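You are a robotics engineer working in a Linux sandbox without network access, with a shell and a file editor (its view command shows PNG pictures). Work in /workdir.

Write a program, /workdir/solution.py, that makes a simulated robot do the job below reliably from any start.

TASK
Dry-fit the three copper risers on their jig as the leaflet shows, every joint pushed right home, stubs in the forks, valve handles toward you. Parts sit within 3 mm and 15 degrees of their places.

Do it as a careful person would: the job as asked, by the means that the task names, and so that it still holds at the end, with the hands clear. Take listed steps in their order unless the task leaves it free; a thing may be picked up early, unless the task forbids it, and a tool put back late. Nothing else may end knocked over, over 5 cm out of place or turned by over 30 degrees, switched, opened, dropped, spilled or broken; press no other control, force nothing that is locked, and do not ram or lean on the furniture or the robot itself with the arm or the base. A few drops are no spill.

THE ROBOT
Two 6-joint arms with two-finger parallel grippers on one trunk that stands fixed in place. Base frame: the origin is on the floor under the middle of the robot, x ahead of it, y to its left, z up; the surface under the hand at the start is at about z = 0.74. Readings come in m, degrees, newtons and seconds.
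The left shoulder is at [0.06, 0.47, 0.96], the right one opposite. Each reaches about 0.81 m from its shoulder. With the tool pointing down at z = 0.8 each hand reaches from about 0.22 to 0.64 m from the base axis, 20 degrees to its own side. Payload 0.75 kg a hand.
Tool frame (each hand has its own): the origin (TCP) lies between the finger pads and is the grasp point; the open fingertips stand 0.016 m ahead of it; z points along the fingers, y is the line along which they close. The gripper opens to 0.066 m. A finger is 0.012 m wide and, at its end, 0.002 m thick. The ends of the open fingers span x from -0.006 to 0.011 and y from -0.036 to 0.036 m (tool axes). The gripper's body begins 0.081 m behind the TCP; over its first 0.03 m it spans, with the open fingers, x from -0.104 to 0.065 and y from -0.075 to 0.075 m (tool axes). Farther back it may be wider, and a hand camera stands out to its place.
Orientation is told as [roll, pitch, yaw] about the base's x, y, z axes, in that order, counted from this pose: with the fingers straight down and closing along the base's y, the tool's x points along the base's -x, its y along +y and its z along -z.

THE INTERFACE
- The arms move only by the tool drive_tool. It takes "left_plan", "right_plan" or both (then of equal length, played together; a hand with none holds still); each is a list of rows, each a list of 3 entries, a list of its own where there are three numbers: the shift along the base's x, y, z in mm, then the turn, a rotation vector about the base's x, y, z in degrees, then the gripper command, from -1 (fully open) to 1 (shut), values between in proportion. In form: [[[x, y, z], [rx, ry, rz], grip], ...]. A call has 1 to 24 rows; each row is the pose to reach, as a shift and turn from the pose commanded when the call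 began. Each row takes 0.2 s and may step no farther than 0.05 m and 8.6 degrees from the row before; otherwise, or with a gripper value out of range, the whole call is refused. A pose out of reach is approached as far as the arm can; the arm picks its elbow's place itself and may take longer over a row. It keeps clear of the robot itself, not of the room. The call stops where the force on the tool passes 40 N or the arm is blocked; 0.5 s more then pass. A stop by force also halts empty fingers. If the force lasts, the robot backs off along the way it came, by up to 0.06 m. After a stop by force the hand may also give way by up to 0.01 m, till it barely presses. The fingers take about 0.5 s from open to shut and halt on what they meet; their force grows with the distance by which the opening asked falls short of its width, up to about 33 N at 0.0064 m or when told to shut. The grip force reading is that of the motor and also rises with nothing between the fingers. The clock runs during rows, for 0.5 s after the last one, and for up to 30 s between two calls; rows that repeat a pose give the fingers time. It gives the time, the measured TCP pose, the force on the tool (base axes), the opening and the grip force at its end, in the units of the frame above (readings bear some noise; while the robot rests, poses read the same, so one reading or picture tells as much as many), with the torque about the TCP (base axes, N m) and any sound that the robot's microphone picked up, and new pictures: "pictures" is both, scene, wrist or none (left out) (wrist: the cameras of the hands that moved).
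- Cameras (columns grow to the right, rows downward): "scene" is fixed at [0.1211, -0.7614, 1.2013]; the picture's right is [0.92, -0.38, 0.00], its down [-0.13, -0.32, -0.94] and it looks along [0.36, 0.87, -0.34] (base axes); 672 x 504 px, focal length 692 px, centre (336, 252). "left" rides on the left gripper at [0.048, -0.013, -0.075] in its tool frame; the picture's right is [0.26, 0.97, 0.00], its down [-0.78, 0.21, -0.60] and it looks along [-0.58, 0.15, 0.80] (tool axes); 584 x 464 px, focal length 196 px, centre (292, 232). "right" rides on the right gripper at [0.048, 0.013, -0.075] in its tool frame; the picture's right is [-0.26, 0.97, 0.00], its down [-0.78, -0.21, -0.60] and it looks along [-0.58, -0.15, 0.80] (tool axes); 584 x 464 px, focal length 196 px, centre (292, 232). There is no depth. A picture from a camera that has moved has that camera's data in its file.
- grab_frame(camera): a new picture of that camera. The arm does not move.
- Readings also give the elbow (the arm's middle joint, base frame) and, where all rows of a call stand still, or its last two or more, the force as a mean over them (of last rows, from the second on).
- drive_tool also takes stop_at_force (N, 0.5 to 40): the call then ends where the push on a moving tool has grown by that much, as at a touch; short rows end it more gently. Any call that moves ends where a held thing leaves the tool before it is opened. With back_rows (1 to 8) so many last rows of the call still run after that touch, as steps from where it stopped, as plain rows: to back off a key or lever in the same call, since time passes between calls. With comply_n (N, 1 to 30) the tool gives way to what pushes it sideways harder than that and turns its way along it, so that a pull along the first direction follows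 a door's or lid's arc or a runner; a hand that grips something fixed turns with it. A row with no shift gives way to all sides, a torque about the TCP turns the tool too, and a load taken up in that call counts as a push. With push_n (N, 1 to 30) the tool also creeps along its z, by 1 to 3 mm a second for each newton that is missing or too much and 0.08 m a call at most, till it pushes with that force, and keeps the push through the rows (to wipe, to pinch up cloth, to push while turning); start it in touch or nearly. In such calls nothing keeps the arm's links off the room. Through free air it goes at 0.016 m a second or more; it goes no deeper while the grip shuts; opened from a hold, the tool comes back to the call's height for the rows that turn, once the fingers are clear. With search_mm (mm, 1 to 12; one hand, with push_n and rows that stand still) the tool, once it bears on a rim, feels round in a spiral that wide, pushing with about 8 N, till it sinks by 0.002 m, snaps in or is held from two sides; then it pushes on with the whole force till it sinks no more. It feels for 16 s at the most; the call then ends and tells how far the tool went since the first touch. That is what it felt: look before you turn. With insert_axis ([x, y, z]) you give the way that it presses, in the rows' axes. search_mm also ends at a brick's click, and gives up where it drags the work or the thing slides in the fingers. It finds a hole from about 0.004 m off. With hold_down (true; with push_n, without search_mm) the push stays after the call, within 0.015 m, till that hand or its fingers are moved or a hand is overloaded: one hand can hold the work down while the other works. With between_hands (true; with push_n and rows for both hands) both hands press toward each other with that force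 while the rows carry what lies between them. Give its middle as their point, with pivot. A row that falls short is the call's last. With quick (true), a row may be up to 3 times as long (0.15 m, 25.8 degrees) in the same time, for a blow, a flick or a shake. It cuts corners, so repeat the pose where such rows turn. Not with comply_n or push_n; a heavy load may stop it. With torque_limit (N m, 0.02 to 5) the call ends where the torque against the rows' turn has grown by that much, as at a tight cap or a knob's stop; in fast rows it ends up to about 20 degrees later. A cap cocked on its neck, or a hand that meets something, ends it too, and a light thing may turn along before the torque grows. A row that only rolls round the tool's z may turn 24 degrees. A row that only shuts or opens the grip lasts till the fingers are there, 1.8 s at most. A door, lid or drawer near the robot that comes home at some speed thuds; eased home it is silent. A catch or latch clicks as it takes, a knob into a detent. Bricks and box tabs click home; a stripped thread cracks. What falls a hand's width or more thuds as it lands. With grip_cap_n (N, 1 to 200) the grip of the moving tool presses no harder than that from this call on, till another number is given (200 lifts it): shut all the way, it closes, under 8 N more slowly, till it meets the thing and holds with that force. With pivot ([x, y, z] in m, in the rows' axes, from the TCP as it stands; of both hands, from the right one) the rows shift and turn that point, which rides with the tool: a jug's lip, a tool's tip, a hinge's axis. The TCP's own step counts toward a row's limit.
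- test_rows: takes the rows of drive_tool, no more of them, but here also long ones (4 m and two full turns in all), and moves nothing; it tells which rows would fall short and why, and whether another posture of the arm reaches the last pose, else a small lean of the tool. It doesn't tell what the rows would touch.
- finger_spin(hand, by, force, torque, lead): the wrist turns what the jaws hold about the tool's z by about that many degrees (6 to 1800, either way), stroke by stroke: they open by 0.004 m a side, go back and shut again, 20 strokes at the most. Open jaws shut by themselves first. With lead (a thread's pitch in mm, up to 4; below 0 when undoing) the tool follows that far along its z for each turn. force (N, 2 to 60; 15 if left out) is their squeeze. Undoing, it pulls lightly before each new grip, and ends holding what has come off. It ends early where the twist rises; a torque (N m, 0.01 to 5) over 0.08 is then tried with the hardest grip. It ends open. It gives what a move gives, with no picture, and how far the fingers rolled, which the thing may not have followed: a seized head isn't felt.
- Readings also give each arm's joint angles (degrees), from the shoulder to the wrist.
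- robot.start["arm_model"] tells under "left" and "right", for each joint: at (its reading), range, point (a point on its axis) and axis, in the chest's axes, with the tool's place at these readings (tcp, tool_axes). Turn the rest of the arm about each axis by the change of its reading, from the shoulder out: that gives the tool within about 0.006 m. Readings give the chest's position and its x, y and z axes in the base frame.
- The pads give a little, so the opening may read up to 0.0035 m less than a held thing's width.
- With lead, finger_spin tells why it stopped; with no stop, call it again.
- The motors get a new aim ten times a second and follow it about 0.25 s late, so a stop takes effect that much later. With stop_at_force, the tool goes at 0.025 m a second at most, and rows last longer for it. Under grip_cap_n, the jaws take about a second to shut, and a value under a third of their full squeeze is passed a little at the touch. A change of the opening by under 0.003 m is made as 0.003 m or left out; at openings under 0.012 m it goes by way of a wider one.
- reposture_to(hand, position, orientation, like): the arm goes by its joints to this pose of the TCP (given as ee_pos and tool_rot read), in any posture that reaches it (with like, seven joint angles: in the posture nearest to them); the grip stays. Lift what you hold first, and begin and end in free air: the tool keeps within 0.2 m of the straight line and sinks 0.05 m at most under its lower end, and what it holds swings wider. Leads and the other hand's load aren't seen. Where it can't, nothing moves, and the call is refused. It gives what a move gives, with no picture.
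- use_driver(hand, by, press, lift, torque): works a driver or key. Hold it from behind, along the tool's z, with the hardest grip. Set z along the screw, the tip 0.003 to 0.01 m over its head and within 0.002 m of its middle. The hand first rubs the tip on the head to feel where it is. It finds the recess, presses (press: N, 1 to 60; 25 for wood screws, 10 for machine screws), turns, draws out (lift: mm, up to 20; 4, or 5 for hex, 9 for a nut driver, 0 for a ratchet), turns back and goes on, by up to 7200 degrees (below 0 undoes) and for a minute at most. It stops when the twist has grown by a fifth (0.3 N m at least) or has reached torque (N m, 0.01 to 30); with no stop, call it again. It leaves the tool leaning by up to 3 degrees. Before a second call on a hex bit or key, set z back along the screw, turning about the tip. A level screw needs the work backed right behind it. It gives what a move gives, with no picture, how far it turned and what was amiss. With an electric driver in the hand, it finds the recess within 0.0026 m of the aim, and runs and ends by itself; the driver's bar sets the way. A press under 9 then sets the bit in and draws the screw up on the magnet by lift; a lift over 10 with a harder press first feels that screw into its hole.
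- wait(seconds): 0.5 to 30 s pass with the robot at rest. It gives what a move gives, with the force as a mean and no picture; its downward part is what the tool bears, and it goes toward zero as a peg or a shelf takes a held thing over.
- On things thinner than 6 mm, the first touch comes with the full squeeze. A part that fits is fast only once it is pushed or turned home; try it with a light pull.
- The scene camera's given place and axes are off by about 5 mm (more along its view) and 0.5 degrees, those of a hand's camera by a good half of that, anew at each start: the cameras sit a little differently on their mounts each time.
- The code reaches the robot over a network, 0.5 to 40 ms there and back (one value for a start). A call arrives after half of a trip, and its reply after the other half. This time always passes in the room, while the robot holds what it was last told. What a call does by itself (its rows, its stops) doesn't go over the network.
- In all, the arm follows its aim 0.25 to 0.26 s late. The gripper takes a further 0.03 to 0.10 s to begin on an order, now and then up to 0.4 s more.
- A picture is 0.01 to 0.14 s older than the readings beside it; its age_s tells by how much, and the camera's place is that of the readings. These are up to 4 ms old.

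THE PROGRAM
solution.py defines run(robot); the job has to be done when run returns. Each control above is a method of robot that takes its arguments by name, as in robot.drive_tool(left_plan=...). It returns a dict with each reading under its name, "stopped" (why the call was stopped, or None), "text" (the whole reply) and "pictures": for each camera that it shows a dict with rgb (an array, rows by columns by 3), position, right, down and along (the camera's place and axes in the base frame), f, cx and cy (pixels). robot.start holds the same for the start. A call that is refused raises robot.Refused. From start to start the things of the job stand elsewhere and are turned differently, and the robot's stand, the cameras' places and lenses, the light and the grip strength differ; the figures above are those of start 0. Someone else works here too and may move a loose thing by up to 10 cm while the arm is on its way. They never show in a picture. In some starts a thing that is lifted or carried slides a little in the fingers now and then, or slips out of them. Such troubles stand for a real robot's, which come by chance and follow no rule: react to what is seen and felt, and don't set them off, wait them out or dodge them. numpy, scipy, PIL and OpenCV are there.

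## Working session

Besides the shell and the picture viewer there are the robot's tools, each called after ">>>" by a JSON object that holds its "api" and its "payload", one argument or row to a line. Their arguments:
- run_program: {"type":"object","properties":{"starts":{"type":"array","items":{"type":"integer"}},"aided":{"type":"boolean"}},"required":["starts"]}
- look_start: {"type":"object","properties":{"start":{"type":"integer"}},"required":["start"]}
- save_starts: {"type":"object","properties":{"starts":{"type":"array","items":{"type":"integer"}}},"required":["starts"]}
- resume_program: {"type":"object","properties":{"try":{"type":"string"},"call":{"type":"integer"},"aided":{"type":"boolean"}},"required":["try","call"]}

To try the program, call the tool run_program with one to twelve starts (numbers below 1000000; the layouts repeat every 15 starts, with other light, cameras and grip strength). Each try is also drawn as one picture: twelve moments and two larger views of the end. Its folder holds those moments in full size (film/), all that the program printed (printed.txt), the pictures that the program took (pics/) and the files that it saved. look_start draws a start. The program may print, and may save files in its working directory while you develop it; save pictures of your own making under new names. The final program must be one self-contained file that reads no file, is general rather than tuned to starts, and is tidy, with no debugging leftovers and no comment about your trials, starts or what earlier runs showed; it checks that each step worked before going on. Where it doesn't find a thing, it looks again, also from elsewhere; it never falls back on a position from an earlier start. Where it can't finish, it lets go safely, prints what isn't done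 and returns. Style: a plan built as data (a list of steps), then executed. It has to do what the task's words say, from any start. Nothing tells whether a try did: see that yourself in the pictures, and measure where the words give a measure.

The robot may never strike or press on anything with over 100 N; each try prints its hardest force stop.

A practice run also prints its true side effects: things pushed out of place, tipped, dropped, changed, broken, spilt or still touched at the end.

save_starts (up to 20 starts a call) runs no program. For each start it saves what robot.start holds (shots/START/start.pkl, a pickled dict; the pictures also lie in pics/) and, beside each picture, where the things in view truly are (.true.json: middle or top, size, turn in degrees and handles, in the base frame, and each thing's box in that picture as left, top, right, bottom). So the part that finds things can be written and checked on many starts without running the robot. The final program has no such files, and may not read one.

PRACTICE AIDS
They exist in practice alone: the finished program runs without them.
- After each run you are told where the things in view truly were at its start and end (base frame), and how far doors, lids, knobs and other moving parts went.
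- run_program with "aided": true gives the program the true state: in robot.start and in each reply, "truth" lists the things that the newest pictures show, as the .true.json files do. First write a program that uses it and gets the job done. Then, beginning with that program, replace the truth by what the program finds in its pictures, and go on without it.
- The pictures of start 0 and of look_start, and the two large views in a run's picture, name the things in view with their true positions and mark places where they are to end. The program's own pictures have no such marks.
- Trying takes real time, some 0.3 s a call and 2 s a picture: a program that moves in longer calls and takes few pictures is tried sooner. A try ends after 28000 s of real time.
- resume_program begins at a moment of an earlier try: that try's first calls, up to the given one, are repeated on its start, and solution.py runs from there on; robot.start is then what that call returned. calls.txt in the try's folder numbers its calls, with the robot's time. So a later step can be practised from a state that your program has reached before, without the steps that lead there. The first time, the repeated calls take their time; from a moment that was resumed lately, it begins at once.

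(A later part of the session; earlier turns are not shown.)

```bash
cd /workdir && ls && wc -l src/*.py
```

```text
build.py
dev
pics
runs
shots
solution.py
src
start0
tmp
   167 src/a_base.py
   372 src/b_shapes.py
   234 src/c_arms.py
   168 src/d_vision.py
   216 src/e_survey.py
   196 src/f_plan.py
   290 src/g_job.py
   472 src/h_work.py
  2115 total
```

```bash
cd /workdir && cat src/a_base.py src/b_shapes.py src/c_arms.py
```

```text
"""Dry-fits the three copper risers on their jig.

Both hands first photograph the bench. The pictures calibrate the arms and give the places of the jig, the
leaflet and the parts. Then the steps in PLAN are done in turn: one hand brings a part to its joint, the other
hand's camera measures part and joint, and the part is eased in, pushed home and checked in new pictures.

Lengths are in metres and angles in radians, except in the tables of shapes (mm) and where a name says degrees.
"""
import itertools
from collections import Counter, namedtuple
from contextlib import contextmanager, suppress
from functools import cache, cached_property

import cv2
import numpy as np
from scipy.linalg import block_diag
from scipy.ndimage import uniform_filter1d
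from scipy.sparse.csgraph import dijkstra
from scipy.spatial import ConvexHull
from scipy.spatial.transform import Rotation

MM, DEG = 1e-3, np.pi / 180
X, Y, Z = np.eye(3)
RNG = np.random.default_rng(0)


class Trouble(Exception):
    """A step did not work out."""


class Missing(Trouble):
    """The map has no part of a kind that is needed."""


class NoWay(Trouble):
    """An arm finds no clear way to its goal."""


class Unjoined(Trouble):
    """A part has not entered its joint."""


class Lost(Trouble):
    """A part cannot be taken where the map has it."""

    def __init__(self, part, why="is not where it was"):
        super().__init__(f"a {part.name} {why}")
        self.part = part


# ---------------------------------------------------------------- frames

def norm(v):
    return np.linalg.norm(v, axis=-1)


def unit(v):
    return v / np.maximum(norm(v), 1e-12)[..., None]


def turn(axis, angle):
    """Rotation matrices about a coordinate axis (0, 1 or 2)."""
    c, s = np.cos(angle), np.sin(angle)
    i, j = (axis + 1) % 3, (axis + 2) % 3
    R = np.zeros(np.shape(angle) + (3, 3))
    R[..., axis, axis], R[..., i, i], R[..., j, j], R[..., j, i], R[..., i, j] = 1, c, c, s, -s
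    return R


def from_rotvec(w):
    return Rotation.from_rotvec(w).as_matrix()


def to_rotvec(R):
    return Rotation.from_matrix(R).as_rotvec()


def frame(R=np.eye(3), p=(0, 0, 0)):
    T = np.zeros(np.broadcast_shapes(np.shape(R)[:-2], np.shape(p)[:-1]) + (4, 4))
    T[..., :3, :3], T[..., :3, 3], T[..., 3, 3] = R, p, 1
    return T


def shift(p):
    return frame(p=p)


def inv(T):
    R = np.swapaxes(T[..., :3, :3], -1, -2)
    return frame(R, -(R @ T[..., :3, 3:])[..., 0])


def apply(T, points):
    return np.asarray(points) @ T[:3, :3].T + T[:3, 3]


def placed(T, points):
    """Points carried by frames, one frame to each point."""
    return (T[..., :3, :3] @ np.asarray(points)[..., None])[..., 0] + T[..., :3, 3]


def twisted(T, x):
    """T shifted by x[:3] and turned about its own origin by x[3:]."""
    return frame(from_rotvec(x[3:]) @ T[:3, :3], T[:3, 3] + x[:3])


def twist_between(A, B):
    return np.r_[B[:3, 3] - A[:3, 3], to_rotvec(B[:3, :3] @ A[:3, :3].T)]


def angle_between(a, b):
    return np.arccos(np.clip((unit(a) * unit(b)).sum(-1), -1, 1))


def swing(a, b):
    """The least rotation that takes direction a to direction b."""
    return from_rotvec(unit(np.cross(a, b)) * angle_between(a, b)[..., None])


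def grid(*axes):
    return [a.ravel() for a in np.meshgrid(*axes, indexing="ij")]


def leaning(azimuth, tilt, roll):
    """Tool axes that lean from straight down toward an azimuth. Roll 0 has the camera under the fingers."""
    return turn(2, azimuth) @ turn(1, -tilt) @ np.diag([-1.0, 1, -1]) @ turn(2, roll)


# ---------------------------------------------------------------- arm kinematics

UPPER, FORE, HAND, CRANK = np.hypot(0.3, 0.06), 0.3, 0.1997, np.arctan2(0.06, 0.3)
TOOL_AXES = turn(1, np.pi / 2)
LOWEST = np.radians([-120, -80, 20, -171, 12, -171])
HIGHEST = np.radians([120, 69.5, 165, 171, 120, 171])


def chain(shoulder, q):
    """Tool frame, and a point and the direction of each joint's axis."""
    q = np.moveaxis(q, -1, 0)
    waist = turn(2, q[0])
    elbow = shoulder + (waist @ turn(1, q[1] + CRANK))[..., 2] * UPPER
    fore = waist @ turn(1, q[1] + q[2] - np.pi / 2) @ turn(0, q[3])
    wrist = elbow + fore[..., 0] * FORE
    hand = fore @ turn(1, q[4]) @ turn(0, q[5])
    base = shoulder + 0 * elbow
    points = np.stack([base, base, elbow, wrist, wrist, wrist], -2)
    axes = np.stack([waist[..., 2], waist[..., 1], waist[..., 1], fore[..., 0], fore[..., 1], hand[..., 0]], -2)
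    return frame(hand @ TOOL_AXES, wrist + hand[..., 0] * HAND), points, axes


def inverse(shoulder, T):
    """Joint angles for tool frames, with the wrist bent the positive way; NaN out of reach."""
    w = T[..., :3, 3] - T[..., :3, 2] * HAND - shoulder
    cosine = (norm(w) ** 2 - UPPER ** 2 - FORE ** 2) / (2 * UPPER * FORE)
    bend = np.arccos(np.where(np.abs(cosine) < 1, cosine, np.nan))
    waist = np.arctan2(w[..., 1], w[..., 0])
    lift = np.arctan2(norm(w[..., :2]), w[..., 2]) - np.arctan2(FORE * np.sin(bend), UPPER + FORE * cosine)
    M = turn(1, np.pi / 2 - lift - bend) @ turn(2, -waist) @ T[..., :3, :3] @ TOOL_AXES.T
    return np.stack([waist, lift - CRANK, bend + CRANK, np.arctan2(M[..., 1, 0], -M[..., 2, 0]),
                     np.arccos(M[..., 0, 0].clip(-1, 1)), np.arctan2(M[..., 0, 1], M[..., 0, 2])], -1)


def strain(q):
    """How awkward postures are: 0 well inside the joints' ranges, infinite outside."""
    room = np.nan_to_num(np.minimum(q - LOWEST, HIGHEST - q), nan=-1) / DEG
    cost = (np.clip(1 - room / [20, 15, 30, 15, 15, 15], 0, 1) ** 2).sum(-1)
    return np.where(room.min(-1) > 0, cost, np.inf)


# ---------------------------------------------------------------- solids
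# A solid tells its distance from points, whether it hides them, its surface, and its outline as seen from an eye.

GLINT = 0.2 * MM  # polished sides mirror what lies behind them, and so look this much thinner


class Rod:
    """A cylinder from a to b. `lines` names its visible edges: s sides, a and b rims, A and B bores."""

    def __init__(self, a, b, diameter, lines="sab", bore=0):
        self.a, self.b, self.lines = np.array(a) * MM, np.array(b) * MM, lines
        self.radius, self.bore, self.length = diameter * MM / 2, bore * MM / 2, norm(self.b - self.a)
        self.axis = unit(self.b - self.a)
        self.across = np.linalg.svd(self.axis[None])[2][1:]
        self.corners = np.vstack([end + self.radius * self.ring(1, 0.4) for end in (self.a, self.b)])

    def ring(self, radius, step):
        t = np.linspace(0, 2 * np.pi, max(8, int(2 * np.pi * radius / step)), endpoint=False)
        return np.c_[np.cos(t), np.sin(t)] @ self.across

    def surface(self, step):
        ring = self.ring(self.radius, step)
        return np.vstack([c + self.radius * ring for c in np.linspace(self.a, self.b, int(self.length / step) + 2)]
                         + [c + self.radius / 2 * ring[::2] for c in (self.a, self.b)])

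    def distance(self, points):
        d = points - self.a
        along = d @ self.axis
        side = np.sqrt(np.maximum(np.einsum("ij,ij->i", d, d) - along ** 2, 0)) - self.radius
        end = np.abs(along - self.length / 2) - self.length / 2
        return np.minimum(np.maximum(side, end), 0) + np.sqrt(np.maximum(side, 0) ** 2 + np.maximum(end, 0) ** 2)

    def hides(self, points, eye, grow):
        o, d = points - self.a, eye - points
        o_along, d_along = o @ self.axis, d @ self.axis + 1e-12
        o, d = o - o_along[..., None] * self.axis, d - d_along[..., None] * self.axis
        a, b, c = (d * d).sum(-1) + 1e-15, (o * d).sum(-1), (o * o).sum(-1) - (self.radius + grow) ** 2
        root = np.sqrt(np.maximum(b * b - a * c, 0))
        t0, t1 = (-grow - o_along) / d_along, (self.length + grow - o_along) / d_along
        enter = np.maximum((-b - root) / a, np.minimum(t0, t1))
        leave = np.minimum((-b + root) / a, np.maximum(t0, t1))
        return np.maximum(enter, 0) < np.minimum(leave, 1)

    def outline(self, eye, step):
        """Pairs of points on the edges and the edges' directions there."""
        toward = eye - self.a - (eye - self.a) @ self.axis * self.axis
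        if "s" in self.lines and norm(toward) > 1.2 * self.radius:
            c, toward = self.radius / norm(toward), unit(toward)
            n = max(2, int(self.length / step))
            spine = self.a + np.outer((np.arange(n) + 0.5) / n, self.b - self.a)
            for sign in (1, -1):
                out = c * toward + sign * np.sqrt(1 - c * c) * np.cross(self.axis, toward)
                yield spine + (self.radius - GLINT) * out, np.tile(self.axis, (n, 1))
        for key in self.lines.replace("s", ""):
            radius = self.radius if key.islower() else self.bore
            ring = self.ring(radius, step)
            yield (self.a if key in "aA" else self.b) + radius * ring, np.cross(self.axis, ring)


class Hull:
    """The convex hull of some corners. It shows its sharp edges and its silhouette."""

    def __init__(self, corners, lines=True, sharp=40 * DEG):
        self.corners, self.lines = np.array(corners, float) * MM, lines
        hull = ConvexHull(self.corners)
        self.planes, self.faces = np.unique(hull.equations.round(7), axis=0), self.corners[hull.simplices]
        folds = [(np.delete(hull.simplices[i], k), (i, j)) for i, others in enumerate(hull.neighbors)
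                 for k, j in enumerate(others) if i < j and hull.equations[i, :3] @ hull.equations[j, :3] < 0.999]
        ends, sides = np.moveaxis(folds, 1, 0)
        self.edges, self.sides = self.corners[ends], hull.equations[sides]
        self.sharp = angle_between(self.sides[:, 0, :3], self.sides[:, 1, :3]) > sharp

    def surface(self, step):
        u, v = grid(*[np.linspace(0, 1, int(2 * np.ptp(self.corners, axis=0).max() / step) + 2)] * 2)
        points = np.vstack([self.corners] + [np.linspace(a, b, 60) for a, b in self.edges]
                           + [np.c_[u, v, 1 - u - v][u + v <= 1] @ face for face in self.faces])
        return points[np.unique((points / step).round(), axis=0, return_index=True)[1]]

    def distance(self, points):
        return (self.planes[:, :3] @ points.T + self.planes[:, 3:]).max(0)

    def hides(self, points, eye, grow):
        height = points @ self.planes[:, :3].T + self.planes[:, 3] - grow
        slope = (eye - points) @ self.planes[:, :3].T + 1e-12
        t = -height / slope
        return np.where(slope < 0, t, 0).max(-1).clip(0) < np.where(slope > 0, t, 1).min(-1).clip(max=1)

    def outline(self, eye, step):
        for a, b in self.edges[self.sharp | ((self.sides @ np.r_[eye, 1]).prod(1) < 0)] if self.lines else ():
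            n = round(norm(b - a) / step)
            if n:
                yield a + np.outer((np.arange(n) + 0.5) / n, b - a), np.tile(unit(b - a), (n, 1))


def box(xs, ys, zs, lines=True):
    return Hull(list(itertools.product(xs, ys, zs)), lines)


def cushion(xs, ys, zs, radius):
    """A box with rounded edges."""
    inner = np.array(list(itertools.product(*[(low + radius, high - radius) for low, high in (xs, ys, zs)])))
    ball = unit(np.array([d for d in itertools.product((-1.0, 0, 1), repeat=3) if 0 < np.count_nonzero(d) < 3]))
    return Hull((inner[:, None] + radius * ball).reshape(-1, 3), sharp=np.pi)


def upright(z0, z1, diameter, lines="sab", bore=0):
    return Rod((0, 0, z0), (0, 0, z1), diameter, lines, bore)


def lathe(profile, sides=16):
    """A smooth solid through rings given as (height, diameter)."""
    return Hull([turn(2, 2 * np.pi * i / sides) @ (0, d / 2, z) for z, d in profile for i in range(sides)], sharp=55 * DEG)


class Shape:
    """A union of solids. When it moves, points `step` mm apart stand for it and keep `pad` mm of extra room."""

    def __init__(self, *solids, step=4, pad=0):
        self.solids, self.step, self.pad = solids, step * MM, pad * MM
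        corners = np.vstack([s.corners for s in solids])
        self.middle, self.half = (corners.min(0) + corners.max(0)) / 2, np.ptp(corners, axis=0) / 2

    @cached_property
    def skin(self):
        points = np.vstack([s.surface(self.step) for s in self.solids])
        return points[self.distance(points) > -0.5 * MM]

    @cached_property
    def bunches(self):
        bunches = [self.skin]
        while len(bunches[0]) > 20:
            bunches = [half for b in bunches for half in np.array_split(b[b[:, np.ptp(b, axis=0).argmax()].argsort()], 2)]
        return np.array([np.resize(b, (20, 3)) for b in bunches])

    def distance(self, points):
        return np.min([s.distance(points) for s in self.solids], axis=0)

    def hides(self, T, points, eye, grow):
        back = inv(T)
        points, eye = apply(back, points), apply(back, eye)
        near = norm(np.cross(self.middle - eye, unit(points - eye))) < norm(self.half) + 3 * MM
        if near.any():
            eye = np.broadcast_to(eye, points.shape)[near]
            near[near] = np.any([s.hides(points[near], eye, grow) for s in self.solids], axis=0)
        return near

    def outline(self, T, eye, step):
        eye = apply(inv(T), eye)
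        points, directions = zip(*[line for s in self.solids for line in s.outline(eye, step)])
        return apply(T, np.vstack(points)), np.vstack(directions) @ T[:3, :3].T


class Thing:
    """A shape at a place."""

    def __init__(self, name, shape, T):
        self.name, self.shape, self.T = name, shape, T

    @property
    def middle(self):
        return apply(self.T, self.shape.middle)


def clearance(movers, things, enough):
    """How far, up to `enough`, shapes stay from the things. `movers` pairs each shape with its frames."""
    frames = np.stack([T for _, T in movers], 1)
    if len(frames) > 300:
        return np.concatenate([clearance([(shape, T[batch]) for shape, T in movers], things, enough)
                               for batch in np.array_split(np.arange(len(frames)), len(frames) // 150)])
    owner = np.repeat(np.arange(len(movers)), [len(shape.bunches) for shape, _ in movers])
    bunches, pads = np.vstack([shape.bunches for shape, _ in movers]), np.array([s.pad for s, _ in movers])[owner]
    radii = norm(bunches - bunches.mean(1, keepdims=True)).max(1) + pads
    centres = np.hstack([shape.bunches.mean(1) @ np.swapaxes(T[:, :3, :3], 1, 2) + T[:, None, :3, 3] for shape, T in movers])
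    room = np.full(len(frames), enough)
    for thing in things if len(frames) else ():
        back, shape = inv(thing.T), thing.shape
        local = apply(back, centres.reshape(-1, 3)).reshape(centres.shape)
        x, y, z = np.moveaxis(np.abs(local - shape.middle) - shape.half, -1, 0)
        i, k = np.nonzero((np.maximum(np.maximum(x, y), z) - radii < room[:, None]) & (room[:, None] > -5 * MM))
        if len(i):
            close = shape.distance(local[i, k]) - radii[k] < room[i]
            i, k = i[close], k[close]
            T = back @ frames[i, owner[k]]
            points = bunches[k] @ np.swapaxes(T[:, :3, :3], 1, 2) + T[:, None, :3, 3]
            np.minimum.at(room, i, shape.distance(points.reshape(-1, 3)).reshape(-1, 20).min(1) - pads[k])
< truncated lines 355-491 >
...29), (36.2, 29)], 6),
                 upright(36.2, 49, 21.8, "sbB", 19.3), cushion((-34, -15.5), (-7, 7), (17.5, 31.5), 1.5), Hull(wing, sharp=np.pi)],
                on_axis((7, 43), 21.8) + on_axis([20], 25.5) + [(np.array([-29, 0, 38]), Z, 5.8, 180, 0)],
                [STANDING, FLAT, FLAT.T], None, False)


def arrester():
    return Kind([upright(0, 23, 15.7, "sa"), lathe([(22, 15), (26, 26.2), (71.2, 26.2), (76, 22.4), (78.5, 12.2), (79.3, 5)], 20)],
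                on_axis((33, 42, 51, 60, 66), 26), [STANDING, LYING])


JIG = Shape(box((-80, 35), (-120, 120), (-BOARD, 0)), *[Rod((0, y, 0), (0, y, 4), 48, "b") for y in RISERS.values()],
            *[box((-50, -46), y + np.array(ys), zs) for y in RISERS.values()
              for ys, zs in (((-14, 14), (0, 79)), ((-14, -9), (79, 93)), ((9, 14), (79, 93)))])
FLANGE = Shape(upright(4, COLLAR, 22.3, "sbB", 16))
FLANGES = {riser: shift(np.array([0, y, 25 - LEG if riser == "return" else 0]) * MM) for riser, y in RISERS.items()}
DEPTHS = {"medium tube": 11.7, "cap": 13.7}
TOPS = {"flange": COLLAR, "medium tube": 65, "long tube": 95, "short tube": 45, "tee": 50, "red valve": 49, "blue valve": 49}
BRANCHES = {"tee": 25, "elbow": LEG}
KINDS = {
    "medium tube": tube(65, [STANDING, LYING]), "long tube": tube(95, [LYING]),
    "short tube": tube(45, [STANDING, LYING]), "tee": tee(), "elbow": elbow(),
    "cap": Kind([upright(0, 14.5, SLEEVE)], on_axis((8, 11), SLEEVE), [STANDING, LYING]),
    "red valve": valve(), "blue valve": valve(), "arrester": arrester(),
}


def depth(part):
    """How deep a part goes into its joint, by its name."""
    return DEPTHS.get(part, SOCKET) * MM


def outlet(base, part):
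    """Where a part sits when it is home, in the frame of the one that takes it (both by name)."""
    if part == "long tube":
        return frame(turn(1, -np.pi / 2), np.array([SOCKET - BRANCHES[base], 0, BRANCHES[base]]) * MM)
    return shift((TOPS[base] * MM - depth(part)) * Z)


# What stands fixed round the jig, in the jig's frame: the bench, the tube rack and cradle, and the next stations.
BENCH_HEIGHT = 0.74
BENCH = Shape(box((-312, 500), (-900, 900), (-60, -BOARD), False))
RACK = Shape(box((-155, 32), (152, 239), (-BOARD, 10)))
RACK_HOLES = shift(np.array([(x, y, -12.5) for x in (-137, -89, -41, 7) for y in (172, 218)]) * MM)
CRADLE = Shape(box((-125, 13), (-218, -160), (-BOARD, -12)))
NEIGHBOURS = [Shape(box(xs, ys, (-BOARD, top), False)) for xs, ys, top in (
    ((-136, -10), (304, 357), 78), ((-10, 50), (304, 357), 28), ((-58, 58), (400, 700), 150), ((-180, -128), (380, 700), 60),
    ((-258, -222), (332, 700), 10), ((-270, -148), (-362, -260), 14), ((-98, 18), (-340, -302), 40), ((-200, 60), (-700, -380), 110))]
PLINTH = Shape(box((-300, 205), (-700, 700), (0, 840), False))


# ---------------------------------------------------------------- driving soft joints

STIFFNESS = np.array([95.0, 265, 300, 67, 120, 30])
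FRICTION = np.radians([0.26, 0.09, 0.36, 0.08, 0.06, 0.27])
GEAR_LOSS = np.array([0, 0.53, 0, 0, 0, 0])
MOMENTS = (4.8, 2.7, 0.57)
NUDGE = np.radians([0, 0, 0, 0, 0, 2.0])
PARK = np.radians([0, -20, 100, 0, 80, 0])


class Arm:
    """One arm. `q` is where its joints truly stand, `aim` what the robot has been told, as it counts them."""

    def __init__(self, name, reading):
        self.name, self.sign = name, 1 if name == "right" else -1
        self.shoulder = np.array([0.06, -0.47 * self.sign, 0.96])
        self.offset, self.mount, self.excess = np.zeros((3, 6))
        self.opening, self.gauge, self.held, self.grip, self.grasp, self.bias = OPEN, OPEN, None, None, None, np.eye(4)
        self.read(reading)
        self.aim = self.counted - self.sag(self.counted) + 0.4 * GEAR_LOSS * np.abs(self.sag(self.counted))
        picture = reading["pictures"][name]
        axes = Rotation.from_matrix(np.array([picture[key] for key in ("right", "down", "along")]).T).as_matrix()
        self.lens = inv(self.read_pose) @ frame(axes, picture["position"])

    def read(self, reading):
        def get(key):
            return np.array(reading[f"{self.name}_{key}"], float)

        coarse = np.radians(get("joint angles"))[[0, 1, 3, 4, 5, 6]] * [self.sign, 1, 1, self.sign, 1, self.sign]
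        R = Rotation.from_euler("xyz", get("tool_rot"), degrees=True).as_matrix() @ leaning(0, 0, 0)
        self.read_pose = frame(R, get("ee_pos"))
        self.counted = coarse
        J = self.jacobian(coarse) / np.array([0.1 * MM] * 3 + [0.04 * DEG] * 3)[:, None]
        miss = twist_between(self.pose(coarse), self.read_pose) / np.array([0.1 * MM] * 3 + [0.04 * DEG] * 3)
        self.counted = coarse + np.linalg.solve(J.T @ J + np.eye(6) / (0.04 * DEG) ** 2, J.T @ miss)
        self.width = float(get("width"))
        if self.held:
            self.held.T = self.pose() @ self.grip

    @property
    def q(self):
        return self.counted + self.offset

    def holds(self):
        """Whether the jaws are still kept apart by the part they took."""
        return bool(self.held) and self.width > 0.5 * self.gauge

    def pose(self, q=None):
        return chain(self.shoulder, self.q if q is None else q)[0]

    def camera(self, q=None):
        return self.pose(q) @ twisted(self.lens, self.mount)

    def movers(self, q, opening, load=True):
        """The shapes of forearm, gripper and load, with their frames in the postures q."""
        T, points, axes = chain(self.shoulder, q)
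        along, across = axes[..., 3, :], axes[..., 4, :]
        forearm = frame(np.stack([along, across, np.cross(along, across)], -1), points[..., 3, :])
        return hand(T, opening) + [(FOREARM, forearm)] + ([(self.held.shape, T @ self.grip)] if load and self.held else [])

    def things(self, q=None):
        return [Thing(self.name, shape, T) for shape, T in self.movers(self.q if q is None else q, self.width, False)]

    def solve(self, T):
        return inverse(self.shoulder, T)

    def jacobian(self, q, point=(0, 0, 0)):
        T, points, axes = chain(self.shoulder, q)
        return np.vstack([np.cross(axes, apply(T, point) - points).T, axes.T])

    def sag(self, q):
        """How far the arm's weight bends each joint."""
        T, points, axes = chain(self.shoulder, q)
        links = (points[..., 2, :] - points[..., 1, :], points[..., 3, :] - points[..., 2, :], T[..., :3, 2])
        return sum(moment * (axes * np.cross(unit(link), -Z)[..., None, :]).sum(-1) * (np.arange(6) < joints)
                   for link, moment, joints in zip(links, MOMENTS, (2, 3, 6))) / STIFFNESS

    def friction(self, q):
        """How far each joint's aim has to lead it before it moves."""
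        return FRICTION + GEAR_LOSS * np.abs(self.sag(q))

    def line(self, T):
        """Postures along the straight line to the tool frame T."""
        A = self.pose()
        x = twist_between(A, T)
        n = int(max(norm(x[:3]) / (8 * MM), norm(x[3:]) / (4 * DEG))) + 1
        path = self.solve(np.array([twisted(A, x * (i + 1) / n) for i in range(n)]))
        if not np.abs(np.diff(np.vstack([self.q, path]), axis=0)).max() < 45 * DEG:
            raise Trouble(f"the {self.name} arm cannot follow a straight line there")
        return path

    def trim(self, start, T, point, axis, slack):
        """A posture close by that puts a point of the tool as T does. Stiff joints stay put where they can."""
        across = np.eye(3) - np.outer(axis, axis)
        W = block_diag(across / (0.25 * MM) + np.outer(axis, axis) / slack, (across + 0.25 * np.outer(axis, axis)) / DEG)
        options = []
        for moving in itertools.product((False, True), repeat=3):
            q, use = start.copy(), np.array(moving + (True,) * 3)
            for _ in range(3):
                A = self.pose(q)
                miss = W @ np.r_[apply(T, point) - apply(A, point), twist_between(A, T)[3:]]
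                J = (W @ self.jacobian(q, point))[:, use]
                damping = 1 / (8 * DEG) ** 2
                step = np.linalg.solve(J.T @ J + damping * np.eye(use.sum()), J.T @ miss + damping * (start - q)[use])
                q[use] += step
            options.append((((miss - J @ step) ** 2).sum() + np.dot(moving, (1, 1, 2.5)), q))
        return min(options, key=lambda option: option[0])[1]

    def paced(self, path, pace):
        """Postures along a path, one for each row, that ease in and out."""
        knots = np.vstack([self.q, path])
        count = (np.abs(np.diff(knots, axis=0)).max(1) / (2 * DEG)).astype(int) + 1
        fine = np.vstack([knots[:1]] + [np.linspace(a, b, n + 1)[1:] for a, b, n in zip(knots, knots[1:], count)])
        T = self.pose(fine)
        steps = np.max([norm(np.diff(T[:, :3, 3], axis=0)) / pace,
                        norm(to_rotvec(T[1:, :3, :3] @ np.swapaxes(T[:-1, :3, :3], 1, 2))) / min(7 * DEG, pace / 0.15),
                        np.abs(np.diff(fine, axis=0)).max(1) / (10 * DEG)], axis=0)
        s = np.r_[0, np.cumsum(steps + 1e-9)]
        n = int(s[-1] + min(s[-1], 1)) + 1
        speed = np.minimum(np.minimum(np.arange(1, n + 1) / 1.5, np.arange(n, 0, -1) / 2.5), 1)
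        at = np.cumsum(speed) / speed.sum() * s[-1]
        return np.stack([np.interp(at, s, column) for column in fine.T], 1)

    def schedule(self, path, pace, push=None):
        """Aims that make the joints follow a path against their friction, and then exert a push or come to ease."""
        rows, slow = self.paced(path, pace), pace < 20 * MM
        driven = np.abs(rows - self.q).max(0) > 0.02 * DEG
        self.excess *= np.exp(-np.abs(rows - self.q).max() / (30 * DEG))
        lead = self.aim + self.sag(self.counted) - self.counted
        friction, aims = self.friction(rows[-1]), []
        ease = ~driven * np.clip(lead + self.excess, -friction - 0.1 * DEG, friction + 0.1 * DEG) - self.excess
        if push is not None:
            ease = ease + self.jacobian(rows[-1], push[1])[:3].T @ push[0] / STIFFNESS

        def add(q, way, rate, until=np.inf):
            nonlocal lead
            while True:
                gap = ease + friction * way * driven - lead
                lead = lead + gap / max(1, np.abs(gap).max() / rate)
                aims.append(q - self.offset - self.sag(q - self.offset) + lead)
                if np.abs(gap).max() - rate <= until:
                    return

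        way = np.sign(rows[0] - self.q)
        if slow and driven[1:3].any():
            add(self.q, way, 0.5 * DEG, 0.2 * DEG)
        for before, q in zip([self.q, *rows], rows):
            way = np.where(np.abs(q - before) > 1e-5, np.sign(q - before), way)
            add(q, way, 0.8 * DEG)
        if driven[:3].any():
            add(rows[-1], way, 0.5 * DEG, 0)
        if push is None:
            for nudge in (1, -1, 0):
                add(rows[-1], 0, 0.35 * DEG)
                aims[-1] += slow * nudge * NUDGE
        return np.array(aims), driven

    def stir(self, q, point, axis, radii):
        """Changes of aim that circle a point of the tool round an axis, by the joints that move easily."""
        J, ease = self.jacobian(q, point), np.array([0.25, 0, 0, 1, 1, 1])
        A = np.vstack([np.linalg.svd(axis[None])[2][1:] @ J[:3], 0.3 * axis @ J[:3], 0.02 * J[3:]]) * ease
        phase = np.arange(len(radii)) + RNG.uniform(0, 2 * np.pi)
        circle = np.c_[np.cos(phase), np.sin(phase)] * np.array(radii)[:, None] * MM
        changes = ease * (np.linalg.solve(A.T @ A + 0.015 ** 2 * np.eye(6), A.T)[:, :2] @ circle.T).T
        return changes + (ease > 0) * np.clip(3 * np.diff(changes, axis=0, prepend=0), -FRICTION, FRICTION)


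class Body:
    """Both arms, and the calls that move them."""

    def __init__(self, robot):
        self.robot = robot
        self.left, self.right = self.arms = [Arm(name, robot.start) for name in ("left", "right")]

    def other(self, arm):
        return self.left if arm is self.right else self.right

    def play(self, aims):
        """Send rows of aims to the robot."""
        count = max(map(len, aims.values()))
        for first in range(0, count, 24):
            plans, ends = {}, {}
            for arm, rows in aims.items():
                rows = rows[np.minimum(np.arange(first, min(first + 24, count)), len(rows) - 1)]
                ends[arm], twists = rows[-1].copy(), [twist_between(arm.pose(arm.aim), T) for T in arm.pose(rows)]
                plans[arm.name + "_plan"] = [[(x[:3] / MM).tolist(), (x[3:] / DEG).tolist(), 1 - 2 * arm.opening / OPEN]
                                             for x in twists]
            try:
                reply = self.robot.drive_tool(**plans)
            except self.robot.Refused as refusal:
                raise Trouble(f"the robot refuses a move ({refusal})") from None
            for arm in self.arms:
                arm.aim = ends.get(arm, arm.aim)
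                arm.read(reply)
            stop = reply["stopped"] or next((key for key in reply if "out of reach" in key), None)
            if stop:
                for arm in aims:
                    arm.aim = arm.counted - (0 if "measured one" in stop else arm.sag(arm.counted))
                raise Trouble(stop)

    def move(self, paths, pace=30 * MM, free=True):
        """Follow joint paths at `pace` per row. Moves through free air teach how far the joints overshoot their goals."""
        plans = {arm: arm.schedule(path, pace) for arm, path in paths.items()}
        self.play({arm: aims for arm, (aims, _) in plans.items()})
        for arm, path in paths.items() if free else ():
            arm.excess += 0.35 * plans[arm][1] * np.clip(arm.q - np.atleast_2d(path)[-1], -0.6 * DEG, 0.6 * DEG)

    def slide(self, arm, T, pace=12 * MM, free=True):
        self.move({arm: arm.line(T)}, pace, free)

    def settle(self, arm, T, point, axis, within, slack):
        """Trim the arm till a point of the tool is where T puts it, `within` across an axis and `slack` along it."""
        for _ in range(4):
            miss, askew = apply(T, point) - apply(arm.pose(), point), norm(twist_between(arm.pose(), T)[3:])
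            if norm(np.cross(miss, axis)) < within and abs(miss @ axis) < slack and askew < 3 * DEG:
                return
            self.move({arm: arm.trim(arm.q, T, point, axis, slack)}, 4 * MM)

    def push(self, arm, T, axis, force, radii=()):
        """Move the held part against an axis to where the tool frame T puts it, add a force, then stir it."""
        tip = arm.grip[:3, 3]
        end = arm.trim(arm.q, T, tip, axis, 0.5 * MM)
        aims = arm.schedule([end], 2.5 * MM, (-force * axis, tip))[0]
        self.play({arm: np.vstack([aims, aims[-1] + arm.stir(end, tip, axis, (*radii, 0))])})

    def ease(self, arm):
        """Take the load off the joints where they stand."""
        self.play({arm: np.linspace(arm.aim, arm.counted - arm.sag(arm.counted), 4)[1:]})

    def set_jaws(self, arm, opening):
        arm.opening = opening
        self.play({arm: np.tile(arm.aim, (2, 1))})
```

```bash
cd /workdir && sed -n 186,330p src/b_shapes.py
```

```text
            points = bunches[k] @ np.swapaxes(T[:, :3, :3], 1, 2) + T[:, None, :3, 3]
            np.minimum.at(room, i, shape.distance(points.reshape(-1, 3)).reshape(-1, 20).min(1) - pads[k])
    return room


def overlap(part, things, by):
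    points = apply(part.T, np.vstack([part.shape.skin] + [solid.corners.mean(0) for solid in part.shape.solids]))
    return any(thing.shape.distance(apply(inv(thing.T), points)).min() < -by for thing in things
               if norm(thing.middle - part.middle) < norm(thing.shape.half) + norm(part.shape.half))


def hidden(points, eye, things, grow=0):
    return np.any([t.shape.hides(t.T, points, eye, grow) for t in things] + [np.zeros(points.shape[:-1], bool)], axis=0)


# ---------------------------------------------------------------- the gripper (tool frame, mm)

FINGERS = [Shape(Hull([(x * k, sign * y, z) for k in (1, -1) for x, ys, z in (
    (5.3, (0.8, 3), 16), (28, (6.6, 27), -50), (20, (8, 27), -76)) for y in ys])) for sign in (1, -1)]
PALM = Shape(box((-25, 25), (-75, 75), (-100, -76)), box((25, 65), (-28, 28), (-105, -68)),
             box((-110, -25), (-22, 22), (-140, -85)), box((-35, 35), (-40, 40), (-235, -100)), step=11, pad=4)
FOREARM = Shape(Rod((0, 0, 0), (-300, 0, 0), 70), step=22, pad=10)
OPEN = 0.066
EYE, GAZE = np.array([48, 0, -75]) * MM, np.array([-0.59, 0, 0.81])


def hand(T, opening):
    """The gripper's shapes with their frames."""
    return [(PALM, T)] + [(finger, T @ shift(np.multiply.outer(opening, side * Y / 2)))
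                          for finger, side in zip(FINGERS, (1, -1))]


def fingers(opening):
    return [Thing("finger", shape, T) for shape, T in hand(np.eye(4), opening)[1:]]


def lowest(T, opening):
    """The height of the gripper's lowest corner."""
    palm, finger = np.vstack([s.corners for s in PALM.solids]), np.vstack([f.solids[0].corners for f in FINGERS])
    return T[:, 2, 3] + np.minimum((palm @ T[:, 2, :3].T).min(0) - 2 * PALM.pad,
                                   (finger @ T[:, 2, :3].T).min(0) - np.abs(T[:, 2, 1]) * opening / 2)


# ---------------------------------------------------------------- the kit (mm)

SOCKET, PIPE, BORE, SLEEVE = 12.7, 15.9, 14.0, 17.3
RISERS = {"hot": 80, "cold": 0, "return": -80}
COLLAR, BOARD, LEG = 22, 18, 28.5


class Kind(Shape):
    """A kind of part. Its origin is the middle of the end that goes on first, and it goes on along its -z.

    `holds` are the places to take it by (middle, axis, width, degrees between grasps round the axis, cost),
    `flip` turns it into its own likeness, and `rests` are the ways it stands or lies on the bench.
    """

    def __init__(self, solids, holds, rests, flip=None, round=True):
        super().__init__(*solids)
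        self.holds, self.round = holds, round
        self.likenesses = np.array([np.eye(4)] + ([] if flip is None else [flip]))
        self.rests = [frame(R, -(R @ self.middle) * (1, 1, 0) - Z * (self.skin @ R[2]).min()) for R in rests]

    def spins_freely(self, T):
        """Whether turning the part about the vertical changes nothing."""
        return self.round and abs(T[2, 2]) > 0.9

    @cached_property
    def grasps(self):
        """The ways to hold the part with no other touch: tool frame, width held, and the middle of the hold."""
        rows = []
        for middle, axis, diameter, step, cost in self.holds:
            spin, lean, past = grid(np.arange(0, 360, 360 if self.round else step), np.arange(-170, 181, 10), (2, 8, 12))
            R = swing(Z, axis) @ turn(2, spin * DEG) @ leaning(0, lean * DEG, 0)
            rows += [(T, diameter * MM, middle * MM, cost) for T in frame(R, (middle - R[:, :, 2] * past[:, None]) * MM)]
        grasps = np.rec.array(rows, dtype=[("tool", float, (4, 4)), ("width", float), ("middle", float, 3), ("cost", float)])
        for back, wider, need in ((0, 0, -0.3), (0, 10, 2), (15, 10, 2), (30, 10, 2)):
            movers = hand(grasps.tool @ shift(-back * MM * Z), grasps.width + wider * MM)
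            grasps = grasps[clearance(movers, [Thing("", self, np.eye(4))], 3 * MM) > need * MM]
        return grasps

    @cached_property
    def carrying(self):
        """What each grasp costs for carrying: a shallow hold, a hold far from the middle."""
        grasps = self.grasps
        shallow = norm(grasps.middle - grasps.tool[:, :3, 3]) / (14 * MM)
        return grasps.cost + shallow ** 2 + norm(grasps.middle - self.middle) / (60 * MM)

    @cached_property
    def joining(self):
        """What each grasp costs at a joint: also a long lever, and a poor view of the joint from the hand's camera."""
        grasps = self.grasps
        eyes = placed(grasps.tool, EYE)
        toward = unit(eyes * (1, 1, 0) + 1e-6)
        probes = np.stack([(10 * np.cos(a) * toward + 10 * np.sin(a) * np.cross(Z, toward) + z * Z) * MM
                           for a in (-1.3, 0, 1.3) for z in (3, -5)], 1)
        local = placed(inv(grasps.tool)[:, None], probes)
        unseen = (hidden(local, EYE, fingers(np.median(grasps.width)), 2 * MM) | (angle_between(local - EYE, GAZE) > 47 * DEG)
                  | self.hides(np.eye(4), probes, eyes[:, None], -1.5 * MM))
        return (self.carrying + norm(grasps.middle) / (18 * MM) + 4 * grasps.tool[:, 2, 1] ** 2
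                + 4 * unseen.mean(1) + 3 * unit(eyes)[:, 2] ** 4)


STANDING, LYING, FLAT = np.eye(3), turn(1, np.pi / 2), turn(0, np.pi / 2)


def on_axis(heights, diameter, cost=0):
    return [(z * Z, Z, diameter, 15, cost) for z in heights]


def end_for_end(length):
    return frame(turn(0, np.pi), length * MM * Z)


def tube(length, rests):
    holds = on_axis(np.arange(length - 6, 10, -7), PIPE) + on_axis([length - 2.5], PIPE, 4)
    return Kind([upright(0, length, PIPE, "sabAB", BORE)], holds, rests, end_for_end(length))


def tee():
    return Kind([upright(0, SOCKET, SLEEVE, "saA", 16), upright(SOCKET, 50 - SOCKET, 16.2, "s"),
                 upright(50 - SOCKET, 50, SLEEVE, "sbB", 16), Rod((0, 0, 25), (SOCKET - 25, 0, 25), 16.2, "s"),
                 Rod((SOCKET - 25, 0, 25), (-25, 0, 25), SLEEVE, "sbB", 16)],
                on_axis((6, 44), SLEEVE) + [(np.array([-19, 0, 25]), X, SLEEVE, 15, 0)], [FLAT, STANDING], end_for_end(50), False)


def elbow():
    t, r = np.linspace(0, np.pi / 2, 5), LEG - SOCKET
    bend = np.c_[r * np.cos(t) - r, 0 * t, SOCKET + r * np.sin(t)]
    return Kind([upright(0, SOCKET, SLEEVE, "saA", 16), Rod((-r, 0, LEG), (-LEG, 0, LEG), SLEEVE, "sbB", 16)]
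                + [Rod(a, b, 16.2, "s") for a, b in zip(bend, bend[1:])],
                on_axis([7], SLEEVE) + [(np.array([7 - LEG, 0, LEG]), X, SLEEVE, 15, 0)], [FLAT, turn(1, 129 * DEG)],
                frame(np.array([Z, -Y, X]), LEG * MM * (Z - X)), False)


def valve():
    wing = [(x, y * side, 24.5 + z * end) for side in (-1, 1) for end in (-1, 1) for x, y, z in (
        (-18, 2.8, 0), (-21.8, 2.6, 19.4), (-23.6, 2.2, 21), (-32, 2.2, 21), (-34.4, 2.2, 19.8), (-35.3, 2.2, 17), (-33.6, 2.9, 17))]
    return Kind([upright(0, 14, 21.8, "sa"), upright(14, 27.8, 26, "sa"), lathe([(27.8, 29), (36.2, 29)], 6),
                 upright(36.2, 49, 21.8, "sbB", 19.3), cushion((-34, -15.5), (-7, 7), (17.5, 31.5), 1.5), Hull(wing, sharp=np.pi)],
                on_axis((7, 43), 21.8) + on_axis([20], 25.5) + [(np.array([-29, 0, 38]), Z, 5.8, 180, 0)],
                [STANDING, FLAT, FLAT.T], None, False)


def arrester():
```

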